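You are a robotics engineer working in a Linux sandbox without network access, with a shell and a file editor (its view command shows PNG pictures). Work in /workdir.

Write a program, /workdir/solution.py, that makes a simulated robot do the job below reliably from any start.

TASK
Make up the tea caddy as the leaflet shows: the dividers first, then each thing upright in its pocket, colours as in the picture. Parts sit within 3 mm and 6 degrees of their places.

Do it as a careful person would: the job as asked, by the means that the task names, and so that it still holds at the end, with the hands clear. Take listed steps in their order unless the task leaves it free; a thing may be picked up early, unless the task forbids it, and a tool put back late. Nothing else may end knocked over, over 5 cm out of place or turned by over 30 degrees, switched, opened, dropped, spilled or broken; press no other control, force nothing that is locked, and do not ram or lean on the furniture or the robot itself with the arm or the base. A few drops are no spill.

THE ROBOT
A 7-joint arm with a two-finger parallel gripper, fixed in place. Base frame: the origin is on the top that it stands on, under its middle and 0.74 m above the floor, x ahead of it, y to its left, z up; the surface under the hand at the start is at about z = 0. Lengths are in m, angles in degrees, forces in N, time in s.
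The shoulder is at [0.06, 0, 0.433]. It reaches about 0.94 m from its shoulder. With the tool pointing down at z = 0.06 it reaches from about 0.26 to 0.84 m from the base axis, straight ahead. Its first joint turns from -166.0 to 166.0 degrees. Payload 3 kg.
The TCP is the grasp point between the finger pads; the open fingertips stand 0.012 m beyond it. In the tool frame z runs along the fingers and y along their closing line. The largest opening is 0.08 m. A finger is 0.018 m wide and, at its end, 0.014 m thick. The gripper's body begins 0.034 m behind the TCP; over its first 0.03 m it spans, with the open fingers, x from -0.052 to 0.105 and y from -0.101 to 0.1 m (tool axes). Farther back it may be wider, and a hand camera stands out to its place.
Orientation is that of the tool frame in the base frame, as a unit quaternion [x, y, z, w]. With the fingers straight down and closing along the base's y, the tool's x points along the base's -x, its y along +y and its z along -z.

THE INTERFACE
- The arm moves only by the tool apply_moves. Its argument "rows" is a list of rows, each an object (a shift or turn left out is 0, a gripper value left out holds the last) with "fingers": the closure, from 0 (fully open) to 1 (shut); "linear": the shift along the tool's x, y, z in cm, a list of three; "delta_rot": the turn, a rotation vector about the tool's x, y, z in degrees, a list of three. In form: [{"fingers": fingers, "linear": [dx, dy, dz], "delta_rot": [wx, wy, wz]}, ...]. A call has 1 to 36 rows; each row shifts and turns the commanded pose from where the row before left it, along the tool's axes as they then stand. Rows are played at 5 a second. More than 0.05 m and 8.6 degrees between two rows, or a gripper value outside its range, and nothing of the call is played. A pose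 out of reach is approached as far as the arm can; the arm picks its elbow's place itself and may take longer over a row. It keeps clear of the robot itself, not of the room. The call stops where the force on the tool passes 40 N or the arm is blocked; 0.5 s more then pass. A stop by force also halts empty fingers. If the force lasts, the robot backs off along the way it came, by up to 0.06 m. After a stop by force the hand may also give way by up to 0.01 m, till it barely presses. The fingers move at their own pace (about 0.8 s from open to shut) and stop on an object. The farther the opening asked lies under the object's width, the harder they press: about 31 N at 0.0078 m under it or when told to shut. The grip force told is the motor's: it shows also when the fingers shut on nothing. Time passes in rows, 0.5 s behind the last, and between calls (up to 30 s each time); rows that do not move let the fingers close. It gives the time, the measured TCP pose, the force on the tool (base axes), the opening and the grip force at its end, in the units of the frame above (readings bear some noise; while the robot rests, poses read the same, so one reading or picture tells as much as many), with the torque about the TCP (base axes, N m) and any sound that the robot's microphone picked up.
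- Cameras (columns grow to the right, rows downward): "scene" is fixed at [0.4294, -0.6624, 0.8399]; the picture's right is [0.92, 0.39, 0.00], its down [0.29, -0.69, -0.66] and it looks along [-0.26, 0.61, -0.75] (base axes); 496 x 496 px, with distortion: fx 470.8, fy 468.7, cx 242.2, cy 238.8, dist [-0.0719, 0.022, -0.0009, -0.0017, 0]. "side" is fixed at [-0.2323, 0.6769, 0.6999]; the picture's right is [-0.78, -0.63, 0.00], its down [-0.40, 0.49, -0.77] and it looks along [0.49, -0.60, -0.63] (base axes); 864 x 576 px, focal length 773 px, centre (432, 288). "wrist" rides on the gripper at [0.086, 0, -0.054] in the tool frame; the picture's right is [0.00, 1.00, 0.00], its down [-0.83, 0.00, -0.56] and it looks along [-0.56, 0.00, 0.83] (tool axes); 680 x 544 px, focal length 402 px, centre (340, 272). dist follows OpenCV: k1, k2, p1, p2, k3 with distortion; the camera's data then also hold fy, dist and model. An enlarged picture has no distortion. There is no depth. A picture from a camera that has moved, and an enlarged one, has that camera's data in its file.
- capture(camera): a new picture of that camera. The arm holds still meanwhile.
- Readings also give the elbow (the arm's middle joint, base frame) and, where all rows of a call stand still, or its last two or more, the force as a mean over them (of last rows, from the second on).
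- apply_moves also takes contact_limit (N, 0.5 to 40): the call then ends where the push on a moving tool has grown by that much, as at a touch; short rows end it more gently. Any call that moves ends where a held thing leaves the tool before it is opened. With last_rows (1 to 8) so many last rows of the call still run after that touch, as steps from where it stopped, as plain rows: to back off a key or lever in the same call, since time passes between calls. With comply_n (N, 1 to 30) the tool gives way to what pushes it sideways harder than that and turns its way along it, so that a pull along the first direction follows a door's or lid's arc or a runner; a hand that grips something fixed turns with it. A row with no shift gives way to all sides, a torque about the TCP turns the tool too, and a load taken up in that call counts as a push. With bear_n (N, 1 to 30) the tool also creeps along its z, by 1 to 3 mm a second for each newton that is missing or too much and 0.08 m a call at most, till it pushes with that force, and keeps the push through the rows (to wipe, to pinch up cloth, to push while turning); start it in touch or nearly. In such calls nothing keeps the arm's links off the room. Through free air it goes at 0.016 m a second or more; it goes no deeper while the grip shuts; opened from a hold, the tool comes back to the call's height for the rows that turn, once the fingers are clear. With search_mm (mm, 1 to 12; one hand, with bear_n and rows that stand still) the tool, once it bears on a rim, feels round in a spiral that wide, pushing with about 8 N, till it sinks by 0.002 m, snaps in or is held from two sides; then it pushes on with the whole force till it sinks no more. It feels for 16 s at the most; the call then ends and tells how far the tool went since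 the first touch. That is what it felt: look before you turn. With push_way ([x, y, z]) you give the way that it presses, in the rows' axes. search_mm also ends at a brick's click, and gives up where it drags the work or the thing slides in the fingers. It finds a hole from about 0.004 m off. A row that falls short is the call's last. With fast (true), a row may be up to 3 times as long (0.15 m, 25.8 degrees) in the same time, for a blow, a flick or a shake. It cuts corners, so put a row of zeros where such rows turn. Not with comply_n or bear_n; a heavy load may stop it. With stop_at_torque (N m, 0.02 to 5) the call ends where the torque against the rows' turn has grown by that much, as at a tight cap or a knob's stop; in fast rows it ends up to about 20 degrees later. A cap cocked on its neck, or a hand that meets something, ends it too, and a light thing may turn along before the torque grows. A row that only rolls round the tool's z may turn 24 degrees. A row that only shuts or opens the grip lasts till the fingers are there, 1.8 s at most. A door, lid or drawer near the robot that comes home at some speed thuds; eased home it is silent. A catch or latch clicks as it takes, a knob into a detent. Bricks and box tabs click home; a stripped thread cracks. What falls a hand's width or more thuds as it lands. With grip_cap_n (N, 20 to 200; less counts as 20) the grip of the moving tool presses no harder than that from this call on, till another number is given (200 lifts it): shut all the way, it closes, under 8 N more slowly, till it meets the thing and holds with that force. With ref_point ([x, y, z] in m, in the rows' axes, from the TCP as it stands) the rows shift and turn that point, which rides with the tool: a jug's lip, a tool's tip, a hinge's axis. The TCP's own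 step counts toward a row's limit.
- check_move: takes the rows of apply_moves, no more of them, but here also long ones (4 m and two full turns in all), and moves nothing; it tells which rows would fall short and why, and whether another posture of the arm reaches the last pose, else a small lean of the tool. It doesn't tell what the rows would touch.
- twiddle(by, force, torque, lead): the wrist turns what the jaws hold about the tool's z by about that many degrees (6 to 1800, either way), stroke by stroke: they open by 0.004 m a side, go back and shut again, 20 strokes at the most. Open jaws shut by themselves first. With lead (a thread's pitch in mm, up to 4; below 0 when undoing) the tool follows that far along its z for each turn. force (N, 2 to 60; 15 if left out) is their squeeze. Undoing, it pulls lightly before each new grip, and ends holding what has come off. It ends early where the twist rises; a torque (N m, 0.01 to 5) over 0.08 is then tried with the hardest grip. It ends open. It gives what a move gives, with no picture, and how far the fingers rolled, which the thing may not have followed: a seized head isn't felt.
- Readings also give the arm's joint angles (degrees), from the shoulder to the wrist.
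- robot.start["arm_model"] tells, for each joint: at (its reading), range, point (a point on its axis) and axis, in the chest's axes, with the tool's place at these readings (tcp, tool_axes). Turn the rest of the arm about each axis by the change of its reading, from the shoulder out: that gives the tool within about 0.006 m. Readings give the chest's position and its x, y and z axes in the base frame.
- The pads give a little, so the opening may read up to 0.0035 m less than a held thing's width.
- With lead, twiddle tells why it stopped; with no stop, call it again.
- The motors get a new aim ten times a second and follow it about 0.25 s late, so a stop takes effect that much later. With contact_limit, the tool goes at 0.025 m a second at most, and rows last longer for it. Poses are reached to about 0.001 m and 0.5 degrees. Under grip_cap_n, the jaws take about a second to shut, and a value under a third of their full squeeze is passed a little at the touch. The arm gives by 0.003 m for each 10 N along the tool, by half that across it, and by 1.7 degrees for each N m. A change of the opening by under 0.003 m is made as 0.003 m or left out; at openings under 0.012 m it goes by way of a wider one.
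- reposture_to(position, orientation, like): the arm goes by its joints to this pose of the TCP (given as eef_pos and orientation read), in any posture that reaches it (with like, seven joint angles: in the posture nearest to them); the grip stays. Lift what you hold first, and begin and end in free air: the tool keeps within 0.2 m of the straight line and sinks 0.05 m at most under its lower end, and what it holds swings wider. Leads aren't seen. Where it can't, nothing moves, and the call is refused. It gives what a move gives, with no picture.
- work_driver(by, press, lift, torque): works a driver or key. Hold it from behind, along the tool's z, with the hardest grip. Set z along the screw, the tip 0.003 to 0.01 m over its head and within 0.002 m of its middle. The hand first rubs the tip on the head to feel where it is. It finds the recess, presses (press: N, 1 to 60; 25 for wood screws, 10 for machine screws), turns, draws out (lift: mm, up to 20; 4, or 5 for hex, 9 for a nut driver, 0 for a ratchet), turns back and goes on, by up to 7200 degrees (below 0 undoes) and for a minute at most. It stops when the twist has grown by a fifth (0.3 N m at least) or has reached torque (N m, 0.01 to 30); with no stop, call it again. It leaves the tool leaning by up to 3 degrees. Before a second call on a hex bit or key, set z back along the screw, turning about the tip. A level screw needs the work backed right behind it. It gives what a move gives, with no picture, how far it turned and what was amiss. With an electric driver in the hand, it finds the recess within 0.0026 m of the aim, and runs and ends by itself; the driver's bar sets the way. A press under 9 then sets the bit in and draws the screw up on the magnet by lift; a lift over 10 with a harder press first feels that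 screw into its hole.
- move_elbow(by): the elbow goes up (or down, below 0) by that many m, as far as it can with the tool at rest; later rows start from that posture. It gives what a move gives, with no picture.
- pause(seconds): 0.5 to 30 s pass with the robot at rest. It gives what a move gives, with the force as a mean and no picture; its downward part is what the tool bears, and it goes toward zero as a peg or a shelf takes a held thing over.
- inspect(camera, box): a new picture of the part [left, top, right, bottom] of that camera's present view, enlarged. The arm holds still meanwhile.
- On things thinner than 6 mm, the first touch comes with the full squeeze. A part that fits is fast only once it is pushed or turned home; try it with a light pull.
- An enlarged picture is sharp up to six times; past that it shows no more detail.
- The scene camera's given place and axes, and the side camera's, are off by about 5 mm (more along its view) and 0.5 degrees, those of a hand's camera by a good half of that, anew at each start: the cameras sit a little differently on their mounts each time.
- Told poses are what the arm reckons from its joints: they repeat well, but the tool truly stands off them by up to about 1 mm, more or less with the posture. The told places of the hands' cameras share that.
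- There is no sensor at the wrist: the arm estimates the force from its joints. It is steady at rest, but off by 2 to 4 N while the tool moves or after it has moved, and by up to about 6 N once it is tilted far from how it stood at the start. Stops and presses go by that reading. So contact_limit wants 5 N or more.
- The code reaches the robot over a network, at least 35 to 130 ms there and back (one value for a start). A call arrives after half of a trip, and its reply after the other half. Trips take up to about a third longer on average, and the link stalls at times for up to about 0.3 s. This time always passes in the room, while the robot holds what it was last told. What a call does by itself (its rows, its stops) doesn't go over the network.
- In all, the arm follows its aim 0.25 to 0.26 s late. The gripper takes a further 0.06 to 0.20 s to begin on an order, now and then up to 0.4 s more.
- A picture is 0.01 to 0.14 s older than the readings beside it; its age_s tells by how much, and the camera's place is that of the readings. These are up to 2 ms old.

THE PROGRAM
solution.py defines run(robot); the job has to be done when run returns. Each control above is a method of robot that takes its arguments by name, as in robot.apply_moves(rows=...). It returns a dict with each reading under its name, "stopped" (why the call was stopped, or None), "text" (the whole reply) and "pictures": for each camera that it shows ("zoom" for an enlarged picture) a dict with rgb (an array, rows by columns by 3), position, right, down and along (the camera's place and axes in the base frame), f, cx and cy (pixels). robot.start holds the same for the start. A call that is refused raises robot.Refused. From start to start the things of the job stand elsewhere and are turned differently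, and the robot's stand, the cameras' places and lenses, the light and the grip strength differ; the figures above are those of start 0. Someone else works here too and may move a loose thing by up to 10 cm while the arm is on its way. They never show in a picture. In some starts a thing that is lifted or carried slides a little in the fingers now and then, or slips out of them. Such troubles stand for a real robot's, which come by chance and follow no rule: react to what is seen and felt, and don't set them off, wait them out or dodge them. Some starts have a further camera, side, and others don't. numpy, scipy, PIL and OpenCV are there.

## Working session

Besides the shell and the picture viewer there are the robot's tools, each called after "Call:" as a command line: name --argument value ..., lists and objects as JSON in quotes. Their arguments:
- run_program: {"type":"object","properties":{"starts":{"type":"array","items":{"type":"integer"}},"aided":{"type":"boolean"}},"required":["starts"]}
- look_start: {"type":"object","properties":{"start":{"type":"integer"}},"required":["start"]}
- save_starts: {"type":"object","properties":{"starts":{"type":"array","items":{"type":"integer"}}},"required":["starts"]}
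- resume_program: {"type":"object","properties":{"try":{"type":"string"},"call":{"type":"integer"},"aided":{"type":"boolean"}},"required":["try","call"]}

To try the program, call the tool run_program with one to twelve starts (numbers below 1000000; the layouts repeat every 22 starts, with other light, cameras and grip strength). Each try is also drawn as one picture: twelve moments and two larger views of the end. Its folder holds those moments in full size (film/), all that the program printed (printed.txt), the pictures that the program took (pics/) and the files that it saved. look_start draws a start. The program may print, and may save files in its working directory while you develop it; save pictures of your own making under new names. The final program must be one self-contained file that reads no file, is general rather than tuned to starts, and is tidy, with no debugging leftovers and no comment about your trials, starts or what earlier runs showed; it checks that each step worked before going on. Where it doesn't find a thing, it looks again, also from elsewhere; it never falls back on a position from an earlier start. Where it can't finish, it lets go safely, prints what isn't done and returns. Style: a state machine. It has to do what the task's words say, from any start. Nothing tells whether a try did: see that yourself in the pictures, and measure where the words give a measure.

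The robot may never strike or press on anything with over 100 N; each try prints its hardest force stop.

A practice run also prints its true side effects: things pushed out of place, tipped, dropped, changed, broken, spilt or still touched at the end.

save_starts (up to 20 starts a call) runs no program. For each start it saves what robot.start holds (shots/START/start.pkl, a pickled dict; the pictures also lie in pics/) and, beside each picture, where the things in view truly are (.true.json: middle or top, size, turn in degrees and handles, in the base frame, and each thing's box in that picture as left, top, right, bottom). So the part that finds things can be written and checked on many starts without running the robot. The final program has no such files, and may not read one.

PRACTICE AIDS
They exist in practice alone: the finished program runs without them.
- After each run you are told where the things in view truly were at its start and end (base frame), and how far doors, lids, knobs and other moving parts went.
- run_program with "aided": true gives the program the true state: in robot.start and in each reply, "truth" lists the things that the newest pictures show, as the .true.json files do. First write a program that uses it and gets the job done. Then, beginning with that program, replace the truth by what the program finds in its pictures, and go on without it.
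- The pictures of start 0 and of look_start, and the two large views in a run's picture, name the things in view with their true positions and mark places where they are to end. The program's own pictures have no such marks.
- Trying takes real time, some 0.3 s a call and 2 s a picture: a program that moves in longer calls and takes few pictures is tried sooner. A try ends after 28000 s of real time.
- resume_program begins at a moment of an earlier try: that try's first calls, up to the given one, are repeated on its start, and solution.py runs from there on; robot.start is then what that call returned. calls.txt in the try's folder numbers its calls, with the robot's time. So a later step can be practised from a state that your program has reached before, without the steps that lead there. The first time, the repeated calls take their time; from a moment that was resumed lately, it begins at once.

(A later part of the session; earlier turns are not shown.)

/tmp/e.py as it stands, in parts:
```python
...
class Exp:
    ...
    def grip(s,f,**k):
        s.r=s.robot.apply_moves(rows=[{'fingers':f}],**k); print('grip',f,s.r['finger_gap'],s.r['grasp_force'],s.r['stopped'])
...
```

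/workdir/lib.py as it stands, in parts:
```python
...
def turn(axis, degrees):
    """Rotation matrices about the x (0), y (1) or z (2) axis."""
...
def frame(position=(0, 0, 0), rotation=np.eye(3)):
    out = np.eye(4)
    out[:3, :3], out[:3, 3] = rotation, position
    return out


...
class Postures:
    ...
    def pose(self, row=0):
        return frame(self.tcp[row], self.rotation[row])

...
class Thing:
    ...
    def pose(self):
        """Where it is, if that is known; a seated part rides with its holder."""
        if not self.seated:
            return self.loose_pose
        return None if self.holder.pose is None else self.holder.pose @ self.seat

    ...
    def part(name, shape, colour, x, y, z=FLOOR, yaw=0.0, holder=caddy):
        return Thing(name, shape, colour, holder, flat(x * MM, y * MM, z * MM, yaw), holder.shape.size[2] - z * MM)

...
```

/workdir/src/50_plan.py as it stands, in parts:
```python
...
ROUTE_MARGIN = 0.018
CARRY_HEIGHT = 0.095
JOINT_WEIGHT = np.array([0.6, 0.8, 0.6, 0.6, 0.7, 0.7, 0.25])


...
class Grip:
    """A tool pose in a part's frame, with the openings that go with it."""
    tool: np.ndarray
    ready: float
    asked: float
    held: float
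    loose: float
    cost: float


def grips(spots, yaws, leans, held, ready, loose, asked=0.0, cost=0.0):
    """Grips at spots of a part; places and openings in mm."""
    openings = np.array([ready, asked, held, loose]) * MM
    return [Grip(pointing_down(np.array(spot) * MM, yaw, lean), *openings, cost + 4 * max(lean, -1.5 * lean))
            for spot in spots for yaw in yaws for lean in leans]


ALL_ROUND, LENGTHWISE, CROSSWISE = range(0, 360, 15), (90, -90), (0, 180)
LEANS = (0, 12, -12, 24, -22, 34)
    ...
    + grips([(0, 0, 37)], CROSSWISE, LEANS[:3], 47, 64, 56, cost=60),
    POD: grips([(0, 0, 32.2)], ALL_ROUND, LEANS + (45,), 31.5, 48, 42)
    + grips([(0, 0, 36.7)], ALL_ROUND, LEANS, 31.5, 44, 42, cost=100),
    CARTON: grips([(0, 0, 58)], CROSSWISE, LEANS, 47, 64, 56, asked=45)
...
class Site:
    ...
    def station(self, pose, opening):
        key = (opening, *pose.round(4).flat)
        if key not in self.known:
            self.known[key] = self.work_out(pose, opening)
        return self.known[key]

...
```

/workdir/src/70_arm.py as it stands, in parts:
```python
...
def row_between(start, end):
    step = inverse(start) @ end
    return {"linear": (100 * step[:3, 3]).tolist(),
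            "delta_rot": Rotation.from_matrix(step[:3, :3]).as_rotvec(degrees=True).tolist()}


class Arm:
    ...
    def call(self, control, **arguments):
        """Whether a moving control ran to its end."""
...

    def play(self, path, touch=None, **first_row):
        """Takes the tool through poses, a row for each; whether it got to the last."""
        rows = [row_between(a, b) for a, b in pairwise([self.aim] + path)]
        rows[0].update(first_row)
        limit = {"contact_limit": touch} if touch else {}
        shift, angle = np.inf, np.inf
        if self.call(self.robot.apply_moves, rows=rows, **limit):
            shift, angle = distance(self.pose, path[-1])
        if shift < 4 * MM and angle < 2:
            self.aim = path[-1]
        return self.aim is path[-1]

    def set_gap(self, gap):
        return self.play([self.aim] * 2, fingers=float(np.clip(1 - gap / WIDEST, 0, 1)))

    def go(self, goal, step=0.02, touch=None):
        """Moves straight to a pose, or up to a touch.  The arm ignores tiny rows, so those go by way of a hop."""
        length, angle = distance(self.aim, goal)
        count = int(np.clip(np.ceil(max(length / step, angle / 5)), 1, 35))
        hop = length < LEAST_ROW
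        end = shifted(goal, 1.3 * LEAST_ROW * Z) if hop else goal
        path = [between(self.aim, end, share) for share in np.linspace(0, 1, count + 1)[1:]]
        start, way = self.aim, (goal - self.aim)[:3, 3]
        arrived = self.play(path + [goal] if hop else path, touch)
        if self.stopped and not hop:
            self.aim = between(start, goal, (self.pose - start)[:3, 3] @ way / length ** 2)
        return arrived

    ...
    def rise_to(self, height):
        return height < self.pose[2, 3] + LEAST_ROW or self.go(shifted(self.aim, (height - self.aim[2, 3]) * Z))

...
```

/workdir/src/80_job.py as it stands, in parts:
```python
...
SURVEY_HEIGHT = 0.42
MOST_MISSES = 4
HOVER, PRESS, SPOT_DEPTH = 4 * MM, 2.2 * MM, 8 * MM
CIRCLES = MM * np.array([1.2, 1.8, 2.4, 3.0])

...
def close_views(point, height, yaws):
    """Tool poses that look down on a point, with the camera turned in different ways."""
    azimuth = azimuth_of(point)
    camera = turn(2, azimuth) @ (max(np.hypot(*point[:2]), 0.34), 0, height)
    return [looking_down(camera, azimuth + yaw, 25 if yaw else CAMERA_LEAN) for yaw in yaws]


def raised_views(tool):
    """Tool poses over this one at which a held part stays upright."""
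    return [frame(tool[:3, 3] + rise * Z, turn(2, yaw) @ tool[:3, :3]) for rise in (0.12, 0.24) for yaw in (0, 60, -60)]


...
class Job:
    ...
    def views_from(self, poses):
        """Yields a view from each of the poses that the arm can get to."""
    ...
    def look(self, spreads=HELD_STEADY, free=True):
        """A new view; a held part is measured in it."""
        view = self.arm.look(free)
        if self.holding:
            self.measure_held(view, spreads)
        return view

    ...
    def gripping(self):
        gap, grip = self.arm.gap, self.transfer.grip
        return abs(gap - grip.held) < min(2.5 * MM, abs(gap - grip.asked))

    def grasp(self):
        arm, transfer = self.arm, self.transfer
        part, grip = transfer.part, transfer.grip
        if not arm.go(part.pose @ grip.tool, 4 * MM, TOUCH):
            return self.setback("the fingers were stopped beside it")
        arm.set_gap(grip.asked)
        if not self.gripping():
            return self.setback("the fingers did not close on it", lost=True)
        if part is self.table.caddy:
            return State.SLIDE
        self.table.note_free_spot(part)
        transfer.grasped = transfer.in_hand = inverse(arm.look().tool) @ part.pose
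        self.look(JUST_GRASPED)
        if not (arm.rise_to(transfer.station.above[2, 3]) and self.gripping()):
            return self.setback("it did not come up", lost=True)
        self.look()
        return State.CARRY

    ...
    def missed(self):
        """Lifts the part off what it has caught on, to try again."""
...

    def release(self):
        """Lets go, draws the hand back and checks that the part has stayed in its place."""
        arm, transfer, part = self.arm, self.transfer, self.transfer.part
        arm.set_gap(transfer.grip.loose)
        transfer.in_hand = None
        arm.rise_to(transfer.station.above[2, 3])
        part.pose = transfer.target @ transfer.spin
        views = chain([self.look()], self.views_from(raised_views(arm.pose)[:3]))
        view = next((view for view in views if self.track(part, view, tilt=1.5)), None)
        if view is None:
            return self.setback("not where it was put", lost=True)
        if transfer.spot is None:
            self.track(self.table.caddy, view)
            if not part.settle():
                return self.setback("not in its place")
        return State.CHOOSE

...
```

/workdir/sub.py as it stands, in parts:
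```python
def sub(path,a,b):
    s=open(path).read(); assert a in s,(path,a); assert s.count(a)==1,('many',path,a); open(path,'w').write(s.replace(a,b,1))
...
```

```bash
cd /workdir && cat solution.py | tail -40; ls runs | tail -12; cat runs/022*/printed.txt | cut -c1-400 | head -40; grep -n "" runs/021_start21/calls.txt | sed -n 205,225p | cut -c1-250
```

```text
def run(robot):
    s=robot.start; print({k:s[k] for k in ('eef_pos','finger_gap','grasp_force','wrist_force')})
    def grip(mm,n=2):
        r=robot.apply_moves(rows=[{"fingers":1-mm/80}]+[{}]*(n-1))
        print('ask',mm,'t',r['t'],'gap',r['finger_gap'],'force',r['grasp_force'],r['wrist_force'],r['stopped']); return r
    r=grip(42); print(r['text'][:900])
    robot.inspect(camera='wrist',box=[220,330,460,520])
    for mm in (48,42,0,42,56,64,80):
        r=grip(mm)
        if r['finger_gap']>0.038: break
020_start4
020_start6
020_start9
021_start10
021_start11
021_start12
021_start13
021_start15
021_start21
021_start3
021_start5
022_start21
{'eef_pos': [0.3091, -0.0357, 0.0602], 'finger_gap': 0.0312, 'grasp_force': 40.0, 'wrist_force': [0.0, -2.1, -0.5]}
ask 42 t 301.0 gap 0.0313 force 0.1 [0.0, -2.3, -1.2] None
t: 301.0
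eef_pos: [0.3091, -0.0357, 0.0602]
orientation: [0.796, 0.605, -0.002, -0.003]
wrist_force: [0.0, -2.3, -1.2]
mean force: [0.08, -2.39, -1.16]
moment: [0.09, 0.16, -0.01]
finger_gap: 0.0313
grasp_force: 0.1
joint angles: [8.1, 33.0, -2.3, 149.0, 137.8, 2.1, -26.1]
elbow: [0.299, 0.0311, 0.6531]
joints allow a turn about the tool's z of: [180.0, -260.0]
chest position: [-0.0, 0.0, 0.4331]
chest axes: [[1.0, 0.0, 0.0], [0.0, 1.0, 0.0], [0.0, 0.0, 1.0]]
ask 48 t 306.9 gap 0.0313 force 0.1 [0.1, -2.3, -1.1] None
ask 42 t 312.6 gap 0.0313 force 0.0 [0.1, -2.2, -1.2] None
ask 0 t 318.4 gap 0.0313 force 42.3 [0.0, -2.3, -1.2] None
ask 42 t 324.2 gap 0.0313 force 0.0 [-0.1, -2.3, -1.2] None
ask 56 t 329.9 gap 0.0313 force 0.0 [-0.1, -2.3, -1.1] None
ask 64 t 335.7 gap 0.0315 force 0.1 [-0.1, -2.4, -1.1] None
ask 80 t 341.4 gap 0.0315 force 0.1 [-0.2, -2.4, -1.1] None
205:205 286.2 s reposture_to
206:206 287.1 s apply_moves
207:207 287.2 s capture
208:208 288.4 s apply_moves
209:209 290.7 s apply_moves
210:210 290.8 s capture
211:211 292.2 s apply_moves
212:212 292.2 s capture
213:213 293.4 s apply_moves
214:214 293.5 s capture
215:215 296.1 s apply_moves
216:216 301.9 s apply_moves
217:217 303.2 s apply_moves
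218:218 303.3 s capture
219:219 309.2 s apply_moves
220:220 310.1 s apply_moves
221:221 312.5 s reposture_to
222:222 314.8 s reposture_to
223:223 315.8 s apply_moves
224:224 315.8 s capture
225:225 317.9 s reposture_to
```

```bash
cd /workdir && ls runs/022_start21 runs/022_start21/pics | head -30; grep -h "held sup" runs/02[01]*/printed.txt | awk '{for(i=1;i<=NF;i++) if($i=="gap") print $(i+1)}' | sort -n | uniq -c | awk '$2>28 && $2<35'; grep -h "plan .* pod " runs/02[01]*/printed.txt | cut -c1-100 | awk '{print $5,$6,$7,$8,$9,$10,$11,$12,$13}' | sort | uniq -c | sort -rn | head -40
```

```text
runs/022_start21:
calls.txt
film
film.png
pics
printed.txt
solution.py

runs/022_start21/pics:
250_zoom.json
250_zoom.png
      4 30.0
      4 30.1
      4 30.4
      8 30.5
      4 30.6
      4 30.7
      1 31.1
      2 31.2
      2 31.3
      4 31.6
     20 31.7
     40 31.8
     12 31.9
     38 32.0
     10 32.1
     22 32.2
     12 32.3
      1 32.4
      3 [ 0. 0. 36.7] yaw 180 lean 12 cost
      3 [ 0. 0. 36.7] yaw 165 lean 12 cost
      2 [ 0. 0. 36.7] yaw 45 lean 12 cost
      2 [ 0. 0. 36.7] yaw 360 lean -0 cost
      2 [ 0. 0. 36.7] yaw 150 lean 12 cost
      2 [ 0. 0. 32.2] yaw 90 lean -0 cost
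      2 [ 0. 0. 32.2] yaw 45 lean -0 cost
      2 [ 0. 0. 32.2] yaw 315 lean -0 cost
      1 [ 0. 0. 36.7] yaw 90 lean 12 cost
      1 [ 0. 0. 36.7] yaw 90 lean -12 cost
      1 [ 0. 0. 36.7] yaw 90 lean -0 cost
      1 [ 0. 0. 36.7] yaw 75 lean 12 cost
      1 [ 0. 0. 36.7] yaw 75 lean -0 cost
      1 [ 0. 0. 36.7] yaw 60 lean 12 cost
      1 [ 0. 0. 36.7] yaw 345 lean -0 cost
      1 [ 0. 0. 36.7] yaw 315 lean -0 cost
      1 [ 0. 0. 36.7] yaw 300 lean 34 cost
      1 [ 0. 0. 36.7] yaw 255 lean 24 cost
      1 [ 0. 0. 36.7] yaw 255 lean -0 cost
      1 [ 0. 0. 36.7] yaw 195 lean 12 cost
      1 [ 0. 0. 36.7] yaw 15 lean -0 cost
      1 [ 0. 0. 36.7] yaw 135 lean 12 cost
      1 [ 0. 0. 32.2] yaw 75 lean -0 cost
      1 [ 0. 0. 32.2] yaw 345 lean -0 cost
      1 [ 0. 0. 32.2] yaw 300 lean -0 cost
      1 [ 0. 0. 32.2] yaw 270 lean -0 cost
      1 [ 0. 0. 32.2] yaw 210 lean -0 cost
      1 [ 0. 0. 32.2] yaw 195 lean -0 cost
      1 [ 0. 0. 32.2] yaw 165 lean -0 cost
      1 [ 0. 0. 32.2] yaw 150 lean -0 cost
      1 [ 0. 0. 32.2] yaw 135 lean -0 cost
      1 [ 0. 0. 32.2] yaw 120 lean 12 cost
```

View /workdir/runs/022_start21/pics/250_zoom.png

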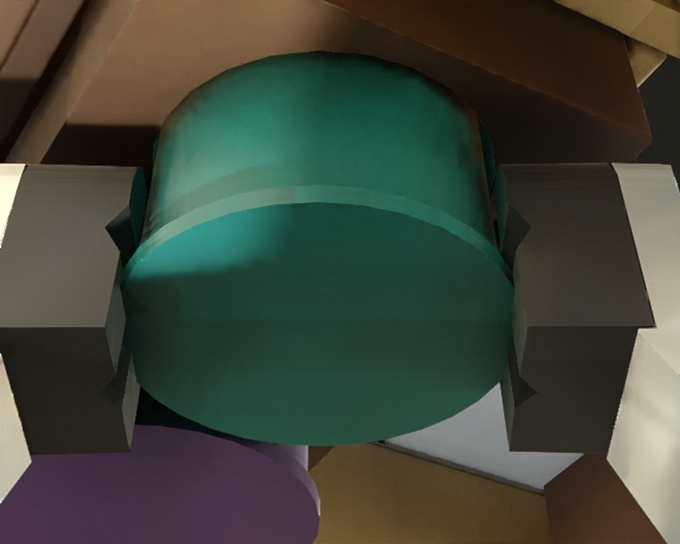

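```bash
cd /workdir && grep -n -A14 "plan teal pod" runs/021_start21/printed.txt | cut -c1-200 | head -40; for f in runs/02[01]*/printed.txt; do awk '/plan .* pod grip/{g=$0} /held sup/{if(g!=""){for(i=1;i<=NF;i++) if($i=="gap") s=s" "$(i+1)}} /^RELEASE/{if(g!=""){print g, s}; g="";s=""}' $f; done | sed 's/  */ /g' | cut -d' ' -f3,9- | sort -k2,2 -k6,6n | cut -c1-100
```

```text
150:   plan teal pod grip [ 0.   0.  32.2] yaw 75 lean -0 cost 186 
151-APPROACH teal pod #196 t=266 cpu=49 
152-   p68 teal pod sup [0.77 0.85] len 95 moved [-2.51  1.28 -0.3   0.  ] err [ 0.11 -2.1   1.17] yaw 0.00 tilt 0.03/0
153-   p69 teal pod sup [0.77 0.85] len 100 moved [-0.16  0.39 -0.92 -0.  ] err [-0.04 -1.7   0.25] yaw 0.00 tilt 0.02/0
154-GRASP teal pod #202 t=276 cpu=49 
155-   p71 held sup [0.75 0.76] gap 31.3 d [-0.51 -0.12  0.53 -0.17  0.18 -0.18] err [ 0.31 -1.2  -0.92] yaw 0.00 tilt 0.05/0
156-   p72 held sup [0.91 0.92] gap 31.3 d [-0.59 -0.18  0.49 -0.13  0.18 -0.18] err [ 0.35 -1.28 -0.42] yaw 0.00 tilt 0.05/0
157-CARRY teal pod #208 t=282 cpu=49 
158-ALIGN teal pod #210 t=287 cpu=49 
159-   p73 held sup [0.89 0.92] gap 31.2 d [-0.55 -0.16  0.55 -0.17  0.19 -0.18] err [-0.74 -1.87 -0.9 ] yaw 0.00 tilt 0.03/0
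160-   p73 caddy sup [0.66 0.66] len 1887 moved [ 0.49 -0.    0.17  0.1 ] err [-0.   -1.71 -0.59] yaw 0.50 tilt 0.24/0
161-   p74 held sup [0.82 0.82] gap 31.2 d [-0.56 -0.16  0.54 -0.19  0.19 -0.18] err [-0.18 -1.41 -0.36] yaw 0.00 tilt 0.02/0
162-   p74 caddy sup [0.69 0.69] len 1628 moved [-0.14  0.    0.25 -0.02] err [-0.12 -1.68 -0.35] yaw 0.48 tilt 0.18/0
163-INSERT teal pod #214 t=291 cpu=50 
164-   #219 apply_moves stopped: stopped in row 9: touch z=0.0600 F=[0.3, -1.8, 0.4] gap=0.0310
gold 32.2] yaw 135 lean -0 cost 217 32.0 32.0 32.0 32.0
gold 32.2] yaw 150 lean -0 cost 295 32.3 32.3 32.3 32.3
gold 32.2] yaw 300 lean -0 cost 212 32.2 32.2 32.2 32.2
gold 32.2] yaw 315 lean -0 cost 170 32.0 32.0 32.0 32.0
purple 32.2] yaw 210 lean -0 cost 279 31.8 31.8 31.8 31.8
purple 32.2] yaw 270 lean -0 cost 278 31.7 31.7 31.7 31.7
purple 32.2] yaw 45 lean -0 cost 240 31.8 31.8 31.8 31.8
purple 32.2] yaw 90 lean -0 cost 277 31.7 31.7 31.7 31.7
teal 32.2] yaw 165 lean -0 cost 343 31.8 31.8 31.8 31.8
teal 32.2] yaw 195 lean -0 cost 333 31.7 31.7 31.7 31.7
teal 32.2] yaw 315 lean -0 cost 208 32.3 32.3 32.3 32.3
teal 32.2] yaw 345 lean -0 cost 233 32.4 32.2 32.2 32.2
teal 32.2] yaw 45 lean -0 cost 147 31.8 31.8 31.8 31.8
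teal 32.2] yaw 75 lean -0 cost 186 31.3 31.3 31.2 31.2
teal 32.2] yaw 90 lean -0 cost 382 31.8 31.8 31.8 31.8
teal 32.2] yaw 120 lean 12 cost 206 32.1 32.1 32.1 32.1
purple 36.7] yaw 90 lean -12 cost 384 32.0 32.0 32.0 32.0
gold 36.7] yaw 15 lean -0 cost 368 31.7 31.7 31.7 31.7
gold 36.7] yaw 255 lean -0 cost 375 31.9 31.9 31.9 31.9
gold 36.7] yaw 315 lean -0 cost 324 32.2 32.2 32.2 32.2
gold 36.7] yaw 75 lean -0 cost 333 32.0 32.0 32.0 32.0
purple 36.7] yaw 90 lean -0 cost 238 32.3 32.3 32.3 32.3
teal 36.7] yaw 345 lean -0 cost 319 31.7 31.7 31.7 31.7
teal 36.7] yaw 360 lean -0 cost 311 31.8 31.8 31.8 31.8
teal 36.7] yaw 360 lean -0 cost 342 32.1 32.1 32.1 32.1
gold 36.7] yaw 150 lean 12 cost 230 30.7 30.7 30.7 30.7
gold 36.7] yaw 150 lean 12 cost 299 32.0 32.0 32.0 32.0
gold 36.7] yaw 165 lean 12 cost 231 32.2 32.2 32.2 31.1
gold 36.7] yaw 180 lean 12 cost 270 31.8 31.8 31.8 31.8
gold 36.7] yaw 45 lean 12 cost 217 31.8 31.8 31.8 31.8
gold 36.7] yaw 45 lean 12 cost 254 31.9 31.9 31.9 31.9
purple 36.7] yaw 135 lean 12 cost 259 31.6 31.6 31.6 31.6
purple 36.7] yaw 165 lean 12 cost 330 32.0 32.0 32.0 32.0
purple 36.7] yaw 180 lean 12 cost 292 32.2 32.2 32.2 32.2
purple 36.7] yaw 195 lean 12 cost 331 32.0 32.0 32.0 32.0
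purple 36.7] yaw 75 lean 12 cost 306 32.0 32.0 32.0 32.0
purple 36.7] yaw 90 lean 12 cost 208 31.8 31.8 31.8 31.8
teal 36.7] yaw 165 lean 12 cost 243 32.1 32.1 32.0 32.0
teal 36.7] yaw 180 lean 12 cost 281 32.2 32.2 32.2 32.2
teal 36.7] yaw 60 lean 12 cost 208 32.0 32.0 32.0 32.0
purple 36.7] yaw 255 lean 24 cost 314 31.9 31.9 31.9 31.9
purple 36.7] yaw 300 lean 34 cost 672 31.8 31.8 31.8 31.8
```

```bash
cd /workdir && cat > solution.py <<'EOF'
def run(robot):
    s=robot.start; print({k:s[k] for k in ('eef_pos','finger_gap','grasp_force','wrist_force')})
    def do(tag,rows,**k):
        r=robot.apply_moves(rows=rows,**k)
        print(tag,'t',r['t'],'gap',r['finger_gap'],'force',r['grasp_force'],r['wrist_force'],r['eef_pos'],r['stopped']); return r['finger_gap']>0.038
    if do('open',[{"fingers":1-42/80},{}]): return
    if do('twist',[{"delta_rot":[0,0,5]},{"delta_rot":[0,0,5]},{"delta_rot":[0,0,-5]},{"delta_rot":[0,0,-5]}]): return
    if do('press',[{"linear":[0,0,0.3]},{},{},{"linear":[0,0,-0.3]}]): return
    if do('press2',[{"linear":[0,0,0.3]},{"linear":[0,0,0.3]},{},{},{"linear":[0,0,-0.6]}]): return
    if do('side',[{"linear":[0.3,0,0]},{},{"linear":[-0.6,0,0]},{},{"linear":[0.3,0,0]}]): return
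    if do('tilt',[{"delta_rot":[0,5,0]},{},{"delta_rot":[0,-5,0]},{"delta_rot":[0,-5,0]},{},{"delta_rot":[0,5,0]}]): return
    if do('roll',[{"delta_rot":[5,0,0]},{},{"delta_rot":[-5,0,0]},{"delta_rot":[-5,0,0]},{},{"delta_rot":[5,0,0]}]): return
EOF
```

```text
(no output)
```

Call:
resume_program --try "021_start21" --call 215

```text
start 21: the program ran to its end; ended at 310 s after 7 calls; force stops 0; side effects: tea pod teal is still touched; picture: runs/023_start21/film.png
truly, at the start (base frame, m): tea caddy middle [0.308, -0.085, 0.016], turned 45.0 degrees; long divider middle [0.598, 0.046, 0.015], turned -135.0 degrees; sugar pot lid middle [0.491, 0.053, 0.018], turned -135.0 degrees; short divider middle [0.608, 0.127, 0.015], turned -135.0 degrees; short divider middle [0.573, 0.163, 0.015], turned -135.0 degrees; purple coffee pod middle [-0.004, -0.288, 0.02], turned -55.0 degrees; gold coffee pod middle [0.036, -0.38, 0.02], turned 52.0 degrees; teal coffee pod middle [-0.051, -0.22, 0.016], turned 164.0 degrees; sugar pot middle [0.421, 0.124, 0.024], turned -135.0 degrees; pod block middle [0.514, 0.217, 0.021], turned -135.0 degrees; tea cup middle [0.157, -0.235, 0.035], turned 118.0 degrees; tea cup middle [0.086, -0.329, 0.035], turned -29.0 degrees; mint tea carton middle [0.084, -0.439, 0.036], turned -135.0 degrees; breakfast tea carton middle [0.129, -0.394, 0.036], turned -135.0 degrees; camomile tea carton middle [0.22, -0.303, 0.036], turned -135.0 degrees; jasmine tea carton middle [0.175, -0.349, 0.036], turned -135.0 degrees
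truly, at the end (base frame, m): tea caddy middle [0.308, -0.085, 0.016], turned 45.0 degrees; long divider middle [0.304, -0.08, 0.021], turned -135.0 degrees; sugar pot lid middle [0.491, 0.053, 0.018], turned -135.0 degrees; short divider middle [0.35, -0.043, 0.021], turned 135.0 degrees; short divider middle [0.268, -0.127, 0.021], turned 135.0 degrees; purple coffee pod middle [0.284, -0.06, 0.044], turned 65.0 degrees; gold coffee pod middle [0.259, -0.086, 0.044], turned 8.0 degrees; teal coffee pod middle [0.309, -0.035, 0.044], turned -16.0 degrees; sugar pot middle [0.421, 0.124, 0.024], turned -135.0 degrees; pod block middle [0.284, -0.061, 0.027], turned 46.0 degrees; tea cup middle [0.157, -0.235, 0.035], turned 118.0 degrees; tea cup middle [0.086, -0.329, 0.035], turned -29.0 degrees; mint tea carton middle [0.084, -0.439, 0.036], turned -135.0 degrees; breakfast tea carton middle [0.129, -0.394, 0.036], turned -135.0 degrees; camomile tea carton middle [0.22, -0.303, 0.036], turned -135.0 degrees; jasmine tea carton middle [0.175, -0.349, 0.036], turned -135.0 degrees
{'eef_pos': [0.3091, -0.0357, 0.0602], 'finger_gap': 0.0312, 'grasp_force': 40.0, 'wrist_force': [0.0, -2.1, -0.5]}
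open t 301.0 gap 0.0313 force 0.1 [0.0, -2.3, -1.2] [0.3091, -0.0357, 0.0602] None
twist t 302.4 gap 0.0313 force 0.1 [-0.5, -1.8, 0.1] [0.3092, -0.0357, 0.0602] None
press t 303.8 gap 0.0313 force 0.0 [-0.6, -1.7, 1.0] [0.3093, -0.0357, 0.0601] None
press2 t 305.3 gap 0.0313 force 0.2 [-0.8, -1.6, 0.8] [0.3094, -0.0358, 0.0601] None
side t 306.9 gap 0.0313 force 0.1 [0.0, -1.7, -0.1] [0.3087, -0.0358, 0.0602] None
tilt t 308.6 gap 0.0313 force 0.1 [-0.9, -1.1, 2.3] [0.3092, -0.0356, 0.0601] None
roll t 310.4 gap 0.0313 force 0.0 [-0.5, -2.7, 0.4] [0.3092, -0.0355, 0.0603] None
```

```bash
cd /workdir && sed -n 164,215p runs/021_start21/printed.txt | cut -c1-170; python3 - <<'EOF'
import pickle
L=pickle.load(open('runs/021_start21/log.pkl','rb'))
for e in L:
    if 74<=e['pic']<=100: print(e['pic'],e['call'],round(e['gap']*1000,1),e['tool'][:3,3].round(3),e['part'])
EOF
```

```text
   #219 apply_moves stopped: stopped in row 9: touch z=0.0600 F=[0.3, -1.8, 0.4] gap=0.0310
   inserted [ 0.05  0.17 -0.11 -0.11 -0.19  0.16] F [0.3, -1.8, 0.4]
RELEASE teal pod #219 t=296 cpu=50 
   p77 teal pod sup [0.27 0.33] len 88 moved [0. 0. 0. 0.] err [ -0.37  -2.51 -68.26] yaw 0.00 tilt 0.18/0
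teal pod: not where it was put
CHOOSE teal pod #223 t=309 cpu=50 
FIND  #223 t=309 cpu=50 
CHOOSE  #267 t=366 cpu=54 
FIND  #267 t=366 cpu=54 
CHOOSE  #309 t=422 cpu=56 
   plan red carton grip [ 0.  0. 65.] yaw 90 lean 34 cost 460 
APPROACH red carton #309 t=422 cpu=57 
   p104 red carton sup [0.91 0.91] len 169 moved [-0.43  0.71 -0.07  0.15] err [ 0.54 -1.16 -1.66] yaw -0.29 tilt 0.06/0
   p105 red carton sup [0.92 0.92] len 169 moved [-0.11  0.09  0.29  0.24] err [ 0.43 -1.08 -1.37] yaw -0.05 tilt 0.05/0
GRASP red carton #316 t=435 cpu=57 
   p107 held sup [0.84 0.92] gap 30.1 d [-0.05 -0.27  0.26  0.08 -0.1   0.16] err [ 0.11 -1.36 -1.93] yaw 0.05 tilt 0.07/0
   p108 held sup [0.9  0.93] gap 30.1 d [-0.09 -0.28  0.28  0.1  -0.11  0.13] err [-0.23 -1.41 -1.96] yaw -0.27 tilt 0.25/0
CARRY red carton #322 t=440 cpu=57 
ALIGN red carton #325 t=444 cpu=57 
   p109 held sup [0.81 0.9 ] gap 30.1 d [-0.03 -0.26  0.34  0.07 -0.08  0.17] err [-0.24 -1.66 -1.91] yaw 0.34 tilt 0.15/0
   p109 caddy sup [0.74 0.74] len 1463 moved [ 0.56  0.63  0.22 -0.06] err [ 0.4  -1.05 -0.13] yaw 0.42 tilt 0.11/0
   p110 held sup [0.65 0.64] gap 30.1 d [-0.05 -0.22  0.31  0.13 -0.09  0.09] err [-0.26 -0.89 -2.09] yaw 0.46 tilt 0.12/0
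   p110 caddy sup [0.68 0.69] len 842 moved [-0.74 -0.17  0.51  0.02] err [-0.31 -1.25  0.38] yaw 0.44 tilt 0.24/0
INSERT red carton #329 t=447 cpu=58 
   inserted [-0.12 -0.13 -2.19 -0.02  0.08 -0.02] F [-0.4, -1.0, 0.4]
RELEASE red carton #334 t=453 cpu=58 
   p113 red carton sup [0.9  0.86] len 138 moved [ 0.24 -0.09 -0.21  0.02] err [-0.44 -1.57  0.24] yaw 0.46 tilt 1.58/0
   p113 caddy sup [0.71 0.71] len 1770 moved [ 0.67  0.71 -0.9  -0.06] err [ 0.33 -0.53 -0.53] yaw 0.38 tilt 0.14/0
   seat [-0.1   1.38  0.    0.    0.    0.07]
CHOOSE red carton #337 t=456 cpu=58 
   plan yellow carton grip [ 0.  0. 58.] yaw 180 lean 24 cost 560 
APPROACH yellow carton #337 t=456 cpu=59 
   p114 yellow carton sup [0.89 0.9 ] len 175 moved [-0.15  1.14  0.08  0.09] err [ 0.27 -1.15 -1.69] yaw 0.08 tilt 0.06/0
   p115 yellow carton sup [0.86 0.86] len 255 moved [-0.12 -0.27  0.61  0.  ] err [ 0.12 -1.47 -1.08] yaw 0.08 tilt 0.15/0
GRASP yellow carton #345 t=468 cpu=59 
   p117 held sup [0.91 0.91] gap 46.9 d [-0.13  0.09 -0.11 -0.35  0.11  0.23] err [ 0.   -0.99 -1.53] yaw -0.08 tilt 0.17/0
   p118 held sup [0.93 0.94] gap 46.9 d [-0.24 -0.07 -0.03 -0.24  0.14  0.32] err [ 0.18 -0.92 -2.24] yaw -0.10 tilt 0.11/0
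CARRY yellow carton #351 t=474 cpu=60 
   #352 reposture_to REFUSED it found no way there; nothing moved [-26.4  11.6 -34.7 159.  -73.8  17.  -33.3] -> [  25.14   12.59  -62.35  152.52 -129.27  -14.3    60.18]
   #353 reposture_to REFUSED it found no way there; nothing moved [-26.4  11.6 -34.7 159.  -73.8  17.  -33.3] -> [  45.59   20.86  -63.93  141.08 -134.79  -23.76   57.4 ]
   #354 reposture_to REFUSED it found no way there; nothing moved [-26.4  11.6 -34.7 159.  -73.8  17.  -33.3] -> [  23.05   16.64  -63.54  151.41 -137.68  -20.85   63.93]
   #355 reposture_to REFUSED it found no way there; nothing moved [-26.4  11.6 -34.7 159.  -73.8  17.  -33.3] -> [  18.16   23.36  -58.53  143.65 -134.05  -16.25   51.65]
   #356 reposture_to REFUSED it found no way there; nothing moved [-26.4  11.6 -34.7 159.  -73.8  17.  -33.3] -> [  29.58   23.47  -67.19  146.86 -145.03  -15.84   64.51]
   #359 reposture_to REFUSED it found no way there; nothing moved [  -7.4   14.8  -19.6  159.    51.5   -8.3 -116.8] -> [   4.58   23.56   -4.96  155.78  138.86  -22.96 -
yellow carton: no way to its place
CARRY yellow carton #359 t=480 cpu=61 
   #360 reposture_to REFUSED it found no way there; nothing moved [  -7.4   14.8  -19.6  159.    51.5   -8.3 -116.8] -> [  7.87  19.87  -3.02 138.11  40.68  21.54 -22.35]
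   #361 reposture_to REFUSED it found no way there; nothing moved [  -7.4   14.8  -19.6  159.    51.5   -8.3 -116.8] -> [ 17.27  16.75 -15.07 143.44  50.24  17.48 -27.78]
   #362 reposture_to REFUSED it found no way there; nothing moved [  -7.4   14.8  -19.6  159.    51.5   -8.3 -116.8] -> [ 16.6   20.61  -3.51 134.34  42.18  27.04 -10.84]
ALIGN yellow carton #365 t=489 cpu=62 
   p119 held sup [0.92 0.93] gap 46.9 d [-0.27 -0.07 -0.07 -0.23  0.13  0.28] err [ 0.67 -2.05 -1.28] yaw -0.23 tilt 0.15/0
   p120 held sup [0.91 0.92] gap 46.9 d [-0.31  0.06 -0.11 -0.29  0.11  0.19] err [-0.08 -1.73 -1.67] yaw -0.18 tilt 0.23/0
74 214 31.2 [ 0.309 -0.037  0.08 ] teal pod
77 222 31.2 [ 0.31  -0.036  0.128] teal pod
78 228 31.3 [ 0.378 -0.046  0.327] None
79 232 31.3 [0.363 0.008 0.335] None
80 235 31.5 [ 0.35  -0.095  0.335] None
81 239 31.6 [0.212 0.584 0.407] None
82 242 31.6 [0.509 0.356 0.408] None
83 246 31.6 [ 0.509 -0.356  0.407] None
84 249 31.6 [ 0.213 -0.584  0.407] None
85 252 31.6 [-0.002 -0.388  0.407] None
86 255 31.6 [ 0.22  -0.319  0.407] None
87 258 31.8 [ 0.364 -0.136  0.407] None
88 261 31.8 [0.337 0.192 0.407] None
89 264 31.9 [0.166 0.35  0.407] None
90 267 31.9 [-0.065  0.382  0.407] None
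91 270 31.9 [ 0.378 -0.046  0.327] None
92 274 31.9 [0.363 0.008 0.335] None
93 277 48.1 [ 0.35  -0.095  0.335] None
94 281 48.1 [0.212 0.584 0.408] None
95 284 48.1 [0.509 0.357 0.407] None
96 288 48.1 [ 0.509 -0.357  0.407] None
97 291 48.1 [ 0.212 -0.584  0.407] None
98 294 48.1 [-0.002 -0.388  0.407] None
99 297 48.1 [ 0.22  -0.319  0.408] None
100 300 48.1 [ 0.364 -0.135  0.407] None
```

```bash
cd /workdir && sed -n 192,206p runs/021_start21/calls.txt; cat > solution.py <<'EOF'
def run(robot):
    s=robot.start; print({k:s[k] for k in ('eef_pos','finger_gap','grasp_force','wrist_force')})
    def do(tag,rows,**k):
        r=robot.apply_moves(rows=rows,**k)
        print(tag,'t',r['t'],'gap',r['finger_gap'],'force',r['grasp_force'],r['wrist_force'],r['eef_pos'],r['stopped']); return r['finger_gap']>0.038
    for mm in (32.5,31.5,30.5,29.5,28,26):
        do('ask %.1f'%mm,[{"fingers":1-mm/80},{}])
        do('  open',[{"fingers":1-42/80},{}])
EOF
```

```text
192 265.7 s capture
193 268.2 s apply_moves
194 271.8 s reposture_to
195 272.8 s apply_moves
196 272.8 s capture
197 276.2 s apply_moves
198 276.4 s capture
199 278.5 s apply_moves
200 280.4 s apply_moves
201 280.4 s capture
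202 280.5 s capture
203 282.1 s apply_moves
204 282.2 s capture
205 286.2 s reposture_to
206 287.1 s apply_moves
```

Call:
resume_program --try "021_start21" --call 199

```text
start 21: the program ran to its end; ended at 292 s after 12 calls; force stops 0; side effects: none; picture: runs/024_start21/film.png
truly, at the start (base frame, m): tea caddy middle [0.308, -0.085, 0.016], turned 45.0 degrees; long divider middle [0.598, 0.046, 0.015], turned -135.0 degrees; sugar pot lid middle [0.491, 0.053, 0.018], turned -135.0 degrees; short divider middle [0.608, 0.127, 0.015], turned -135.0 degrees; short divider middle [0.573, 0.163, 0.015], turned -135.0 degrees; purple coffee pod middle [-0.004, -0.288, 0.02], turned -55.0 degrees; gold coffee pod middle [0.036, -0.38, 0.02], turned 52.0 degrees; teal coffee pod middle [-0.051, -0.22, 0.016], turned 164.0 degrees; sugar pot middle [0.421, 0.124, 0.024], turned -135.0 degrees; pod block middle [0.514, 0.217, 0.021], turned -135.0 degrees; tea cup middle [0.157, -0.235, 0.035], turned 118.0 degrees; tea cup middle [0.086, -0.329, 0.035], turned -29.0 degrees; mint tea carton middle [0.084, -0.439, 0.036], turned -135.0 degrees; breakfast tea carton middle [0.129, -0.394, 0.036], turned -135.0 degrees; camomile tea carton middle [0.22, -0.303, 0.036], turned -135.0 degrees; jasmine tea carton middle [0.175, -0.349, 0.036], turned -135.0 degrees
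truly, at the end (base frame, m): tea caddy middle [0.308, -0.085, 0.016], turned 45.0 degrees; long divider middle [0.304, -0.08, 0.021], turned -135.0 degrees; sugar pot lid middle [0.491, 0.053, 0.018], turned -135.0 degrees; short divider middle [0.349, -0.044, 0.021], turned 135.0 degrees; short divider middle [0.268, -0.127, 0.021], turned 135.0 degrees; purple coffee pod middle [0.285, -0.061, 0.044], turned 64.0 degrees; gold coffee pod middle [0.26, -0.086, 0.044], turned 7.0 degrees; teal coffee pod middle [-0.051, -0.221, 0.016], turned 164.0 degrees; sugar pot middle [0.421, 0.124, 0.024], turned -135.0 degrees; pod block middle [0.284, -0.061, 0.027], turned 45.0 degrees; tea cup middle [0.157, -0.235, 0.035], turned 118.0 degrees; tea cup middle [0.086, -0.329, 0.035], turned -29.0 degrees; mint tea carton middle [0.084, -0.439, 0.036], turned -135.0 degrees; breakfast tea carton middle [0.129, -0.394, 0.036], turned -135.0 degrees; camomile tea carton middle [0.22, -0.303, 0.036], turned -135.0 degrees; jasmine tea carton middle [0.175, -0.349, 0.036], turned -135.0 degrees
{'eef_pos': [-0.0505, -0.2205, 0.0321], 'finger_gap': 0.048, 'grasp_force': 0.1, 'wrist_force': [0.8, -1.3, -1.3]}
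ask 32.5 t 279.0 gap 0.0319 force 38.9 [0.4, -0.7, -1.4] [-0.0505, -0.2204, 0.0325] stopped in row 2: the held thing left the tool; the commanded pose is now the measured one
  open t 280.2 gap 0.0418 force 0.0 [0.5, -0.9, -1.3] [-0.0505, -0.2204, 0.0325] None
ask 31.5 t 281.4 gap 0.0323 force 20.2 [0.5, -0.9, -1.2] [-0.0505, -0.2206, 0.0329] None
  open t 282.5 gap 0.0423 force 0.0 [0.5, -0.9, -1.3] [-0.0505, -0.2206, 0.0328] None
ask 30.5 t 283.9 gap 0.0323 force 20.4 [0.6, -0.7, -1.2] [-0.0505, -0.2206, 0.0329] None
  open t 285.0 gap 0.0421 force 0.1 [0.7, -0.6, -1.4] [-0.0505, -0.2206, 0.0329] None
ask 29.5 t 286.2 gap 0.0323 force 20.4 [0.9, -0.7, -1.3] [-0.0505, -0.2207, 0.0329] None
  open t 287.3 gap 0.0421 force 0.1 [0.9, -0.8, -1.3] [-0.0504, -0.2206, 0.0329] None
ask 28.0 t 288.7 gap 0.0319 force 27.7 [0.6, -0.7, -1.2] [-0.0505, -0.2207, 0.0329] None
  open t 289.9 gap 0.042 force 0.0 [0.6, -0.7, -1.1] [-0.0505, -0.2207, 0.0329] None
ask 26.0 t 291.0 gap 0.0319 force 41.2 [0.8, -0.9, -0.9] [-0.0504, -0.2207, 0.0331] None
  open t 292.2 gap 0.042 force 0.1 [0.9, -0.8, -1.2] [-0.0504, -0.2207, 0.033] None
```

```bash
cd /workdir && cat > solution.py <<'EOF'
def run(robot):
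    def do(tag,rows,**k):
        r=robot.apply_moves(rows=rows,**k)
        print(tag,'t',r['t'],'gap',r['finger_gap'],'force',r['grasp_force'],r['wrist_force'],r['eef_pos'],r['stopped']); return r['finger_gap']>0.038
    for mm in (30,30):
        do('ask %.1f'%mm,[{"fingers":1-mm/80},{}])
        do('  wait',[{},{},{}])
        do('  open',[{"fingers":1-48/80},{}])
    do('cap',[{"fingers":1},{}],grip_cap_n=20)
    do('  wait',[{},{},{}])
    do('  open',[{"fingers":1-48/80},{}])
EOF
```

```text
(no output)
```

Call:
resume_program --try "021_start21" --call 199

```text
start 21: the program ran to its end; ended at 290 s after 9 calls; force stops 0; side effects: none; picture: runs/025_start21/film.png
truly, at the start (base frame, m): tea caddy middle [0.308, -0.085, 0.016], turned 45.0 degrees; long divider middle [0.598, 0.046, 0.015], turned -135.0 degrees; sugar pot lid middle [0.491, 0.053, 0.018], turned -135.0 degrees; short divider middle [0.608, 0.127, 0.015], turned -135.0 degrees; short divider middle [0.573, 0.163, 0.015], turned -135.0 degrees; purple coffee pod middle [-0.004, -0.288, 0.02], turned -55.0 degrees; gold coffee pod middle [0.036, -0.38, 0.02], turned 52.0 degrees; teal coffee pod middle [-0.051, -0.22, 0.016], turned 164.0 degrees; sugar pot middle [0.421, 0.124, 0.024], turned -135.0 degrees; pod block middle [0.514, 0.217, 0.021], turned -135.0 degrees; tea cup middle [0.157, -0.235, 0.035], turned 118.0 degrees; tea cup middle [0.086, -0.329, 0.035], turned -29.0 degrees; mint tea carton middle [0.084, -0.439, 0.036], turned -135.0 degrees; breakfast tea carton middle [0.129, -0.394, 0.036], turned -135.0 degrees; camomile tea carton middle [0.22, -0.303, 0.036], turned -135.0 degrees; jasmine tea carton middle [0.175, -0.349,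 0.036], turned -135.0 degrees
truly, at the end (base frame, m): tea caddy middle [0.308, -0.085, 0.016], turned 45.0 degrees; long divider middle [0.304, -0.08, 0.021], turned -135.0 degrees; sugar pot lid middle [0.491, 0.053, 0.018], turned -135.0 degrees; short divider middle [0.349, -0.044, 0.021], turned 135.0 degrees; short divider middle [0.268, -0.127, 0.021], turned 135.0 degrees; purple coffee pod middle [0.285, -0.061, 0.044], turned 64.0 degrees; gold coffee pod middle [0.26, -0.086, 0.044], turned 7.0 degrees; teal coffee pod middle [-0.049, -0.22, 0.016], turned 164.0 degrees; sugar pot middle [0.421, 0.124, 0.024], turned -135.0 degrees; pod block middle [0.284, -0.061, 0.027], turned 45.0 degrees; tea cup middle [0.157, -0.235, 0.035], turned 118.0 degrees; tea cup middle [0.086, -0.329, 0.035], turned -29.0 degrees; mint tea carton middle [0.084, -0.439, 0.036], turned -135.0 degrees; breakfast tea carton middle [0.129, -0.394, 0.036], turned -135.0 degrees; camomile tea carton middle [0.22, -0.303, 0.036], turned -135.0 degrees; jasmine tea carton middle [0.175, -0.349, 0.036], turned -135.0 degrees
ask 30.0 t 279.1 gap 0.0324 force 19.4 [0.7, -1.3, -1.1] [-0.0505, -0.2205, 0.0321] None
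  wait t 280.2 gap 0.0324 force 19.4 [0.5, -1.4, -1.1] [-0.0505, -0.2205, 0.0321] None
  open t 281.4 gap 0.0484 force 0.0 [0.6, -1.4, -1.2] [-0.0505, -0.2206, 0.0321] None
ask 30.0 t 283.1 gap 0.0325 force 20.4 [0.8, -1.4, -1.1] [-0.0505, -0.2206, 0.032] None
  wait t 284.3 gap 0.0325 force 19.8 [0.8, -1.3, -1.1] [-0.0505, -0.2206, 0.032] None
  open t 285.5 gap 0.0475 force 0.0 [0.6, -1.8, -1.3] [-0.0505, -0.22, 0.032] None
cap t 287.4 gap 0.0324 force 19.8 [0.7, -1.9, -1.3] [-0.0505, -0.2201, 0.0319] None
  wait t 288.6 gap 0.0323 force 19.5 [0.8, -1.9, -1.4] [-0.0505, -0.2201, 0.0319] None
  open t 289.7 gap 0.0483 force 0.1 [0.6, -1.9, -1.2] [-0.0505, -0.2201, 0.0318] None
```

```bash
cd /workdir && cp -r src old/src_v4 && cat sub.py && python3 - <<'EOF'
from sub import sub, between
P='src/50_plan.py'
sub(P,'''    """A tool pose in a part's frame, with the openings that go with it."""
    tool: np.ndarray
    ready: float
    asked: float
    held: float
    loose: float
    cost: float


def grips(spots, yaws, leans, held, ready, loose, asked=0.0, cost=0.0):''','''    """A tool pose in a part's frame, with the openings and the greatest squeeze that go with it."""
    tool: np.ndarray
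    ready: float
    asked: float
    held: float
    loose: float
    squeeze: float
    cost: float


def grips(spots, yaws, leans, held, ready, loose, asked=0.0, squeeze=FULL_SQUEEZE, cost=0.0):''')
sub(P,'''*openings, cost + 4 * max(lean, -1.5 * lean))''','''*openings, squeeze, cost + 4 * max(lean, -1.5 * lean))''')
sub(P,'''CARRY_HEIGHT = 0.095
''','''CARRY_HEIGHT = 0.095
LIGHT_SQUEEZE, FULL_SQUEEZE = 20, 200
''')
sub(P,'''    POD: grips([(0, 0, 32.2)], ALL_ROUND, LEANS + (45,), 31.5, 48, 42)
    + grips([(0, 0, 36.7)], ALL_ROUND, LEANS, 31.5, 44, 42, cost=100),''','''    POD: grips([(0, 0, 32.2)], ALL_ROUND, LEANS + (45,), 32, 48, 42, squeeze=LIGHT_SQUEEZE)
    + grips([(0, 0, 36.7)], ALL_ROUND, LEANS, 32, 44, 42, squeeze=LIGHT_SQUEEZE, cost=100),''')
A='src/70_arm.py'
sub(A,'''    def play(self, path, touch=None, **first_row):
        """Takes the tool through poses, a row for each; whether it got to the last."""
        rows = [row_between(a, b) for a, b in pairwise([self.aim] + path)]
        rows[0].update(first_row)
        limit = {"contact_limit": touch} if touch else {}
        shift, angle = np.inf, np.inf
        if self.call(self.robot.apply_moves, rows=rows, **limit):''','''    def play(self, path, fingers=None, **limits):
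        """Takes the tool through poses, a row for each; whether it got to the last."""
        rows = [row_between(a, b) for a, b in pairwise([self.aim] + path)]
        if fingers is not None:
            rows[0]["fingers"] = fingers
        shift, angle = np.inf, np.inf
        if self.call(self.robot.apply_moves, rows=rows, **{name: value for name, value in limits.items() if value}):''')
sub(A,'''    def set_gap(self, gap):
        return self.play([self.aim] * 2, fingers=float(np.clip(1 - gap / WIDEST, 0, 1)))''','''    def set_gap(self, gap, squeeze=FULL_SQUEEZE):
        return self.play([self.aim] * 2, float(np.clip(1 - gap / WIDEST, 0, 1)), grip_cap_n=squeeze)''')
sub(A,'''self.play(path + [goal] if hop else path, touch)''','''self.play(path + [goal] if hop else path, contact_limit=touch)''')
J='src/80_job.py'
sub(J,'''        arm.set_gap(grip.asked)
        if not self.gripping():''','''        arm.set_gap(grip.asked, grip.squeeze)
        if not self.gripping():''')
sub(J,'''        arm.set_gap(transfer.grip.loose)
        transfer.in_hand = None
        arm.rise_to(transfer.station.above[2, 3])
        part.pose = transfer.target @ transfer.spin
        views = chain([self.look()], self.views_from(raised_views(arm.pose)[:3]))''','''        if not self.let_go():
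            arm.set_gap(transfer.grip.asked, transfer.grip.squeeze)
            return self.missed()
        transfer.in_hand = None
        arm.rise_to(transfer.station.above[2, 3])
        part.pose = transfer.target @ transfer.spin
        views = chain([self.look()], self.views_from(close_views(part.pose[:3, 3], 0.3, (0, 70, -70))))''')
sub(J,'''    def release(self):''','''    def let_go(self):
        """Opens the fingers, again and again if they stick to the part; whether they have come free."""
        for _ in range(MOST_OPENINGS):
            self.arm.set_gap(self.transfer.grip.loose)
            if not self.gripping():
                return True
        return False

    def release(self):''')
sub(J,'''MOST_MISSES = 4
''','''MOST_MISSES = 4
MOST_OPENINGS = 25
''')
sub(J,'''    return [frame(tool[:3, 3] + rise * Z, turn(2, yaw) @ tool[:3, :3]) for rise in (0.12, 0.24) for yaw in (0, 60, -60)]''',
'''    spot = tool[:3, 3] + max(0.36 / np.hypot(*tool[:2, 3]) - 1, 0) * tool[:3, 3] * (1, 1, 0)
    return [frame(spot + rise * Z, turn(2, yaw) @ tool[:3, :3]) for rise in (0.12, 0.24) for yaw in (0, 60, -60)]''')
EOF
grep -n -B12 "not in its place" runs/021_start1[23]/printed.txt | cut -c1-190 | sed 's/  */ /g'
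```

```text
def sub(path,a,b):
    s=open(path).read(); assert a in s,(path,a); assert s.count(a)==1,('many',path,a); open(path,'w').write(s.replace(a,b,1))
def between(path,a,b,new):
    s=open(path).read(); i=s.index(a); j=s.index(b,i); open(path,'w').write(s[:i]+new+s[j:])
runs/021_start12/printed.txt-330- p168 held sup [0.54 0.54 0.17 0.22 0.59 0.39 0.15 0.07] gap 55.1 d [-0.62 -0.64 0.21 0. -0.32 0.15] err [0.39 2.73 0.07] yaw 0.00 tilt 0.18/0
runs/021_start12/printed.txt-331-CARRY right cup #466 t=637 cpu=87 
runs/021_start12/printed.txt-332-ALIGN right cup #468 t=642 cpu=87 
runs/021_start12/printed.txt-333- p169 held sup [0.2 0.52 0.14 0.17 0.47 0.22 0.21 0.14] gap 55.1 d [-1.01 -1.03 0.09 0.11 -0.29 0.15] err [ 0.97 1.13 -2.56] yaw 0.00 tilt 0.33/0
runs/021_start12/printed.txt-334- p169 caddy sup [0.63 0.63] len 2183 moved [-0.23 0.32 -0.38 -0.05] err [-0.22 1.93 -0.25] yaw -0.24 tilt 0.14/0
runs/021_start12/printed.txt-335- p170 held sup [0.17 0.54 0.21 0.21 0.39 0.32 0.15 0.1 ] gap 55.1 d [-0.97 -1.37 0.1 0.27 -0.31 0.15] err [ 1.27 1.51 -2.86] yaw 0.00 tilt 0.44/1
runs/021_start12/printed.txt-336- p170 caddy sup [0.55 0.55] len 1197 moved [ 0.1 0.49 0.25 -0.19] err [-0.11 2.39 -0. ] yaw -0.43 tilt 0.28/0
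runs/021_start12/printed.txt-337-INSERT right cup #472 t=646 cpu=90 
runs/021_start12/printed.txt-338- inserted [ 0.02 -0.07 -1.76 0.2 -0.05 0.12] F [0.6, 0.2, -1.5]
runs/021_start12/printed.txt-339-RELEASE right cup #477 t=653 cpu=90 
runs/021_start12/printed.txt-340- p173 right cup sup [0.58 0.58] len 417 moved [-1.82 0.1 0.51 -0. ] err [0.09 1.8 0.09] yaw 0.00 tilt 0.34/0
runs/021_start12/printed.txt-341- p173 caddy sup [0.58 0.58] len 2282 moved [ 0.06 -0.54 -0.24 0.2 ] err [-0.06 1.88 -0.24] yaw -0.23 tilt 0.15/0
runs/021_start12/printed.txt:342:right cup: not in its place
--
runs/021_start13/printed.txt-286- #404 reposture_to REFUSED it found no way there; nothing moved [ 28.3 21.2 10.4 142.3 -90.8 4.9 -19.2] -> [ 45.26 23.12 -21.47 147.27 -142.99 -1
runs/021_start13/printed.txt-287-ALIGN lid #406 t=546 cpu=73 
runs/021_start13/printed.txt-288- p145 held sup [0.7 0.69] gap 16.8 d [-0.46 -0.34 -0.19 -0.29 0.03 0.05] err [ 1.03 -0.18 0.03] yaw 0.04 tilt 0.48/0
runs/021_start13/printed.txt-289- p145 caddy sup [0.5 0.5] len 2340 moved [-0.4 0.25 -0.17 -0.02] err [ 0.3 -0.39 -1.01] yaw 0.18 tilt 0.03/0
runs/021_start13/printed.txt-290- p146 held sup [0.8 0.78] gap 16.8 d [-0.36 -0.49 -0.17 0.04 0.02 0.16] err [ 1.71 -0.37 -0.08] yaw -0.06 tilt 0.35/1
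runs/021_start13/printed.txt-291- p146 caddy sup [0.48 0.48] len 1663 moved [ 0.08 0.12 -0.09 0.02] err [ 0.38 -0.25 -1.1 ] yaw 0.20 tilt 0.09/0
runs/021_start13/printed.txt-292-INSERT lid #410 t=550 cpu=74 
runs/021_start13/printed.txt-293- #415 apply_moves stopped: stopped in row 4: touch z=0.0691 F=[-0.3, 1.4, 1.1] gap=0.0168
runs/021_start13/printed.txt-294- inserted [-0.23 -0.62 0.71 -0.03 -0.14 -0.22] F [-0.3, 1.4, 1.1]
runs/021_start13/printed.txt-295-RELEASE lid #415 t=555 cpu=74 
runs/021_start13/printed.txt-296- p149 lid sup [0.61 0.61] len 408 moved [-1.96 -0.82 0.02 -0.47] err [-0.71 -0.29 -1.08] yaw -0.42 tilt 1.72/0
runs/021_start13/printed.txt-297- p149 caddy sup [0.52 0.52] len 2134 moved [-0.11 -0.03 0.12 -0.02] err [ 0.28 -0.29 -0.98] yaw 0.18 tilt 0.07/0
runs/021_start13/printed.txt:298:lid: not in its place
```

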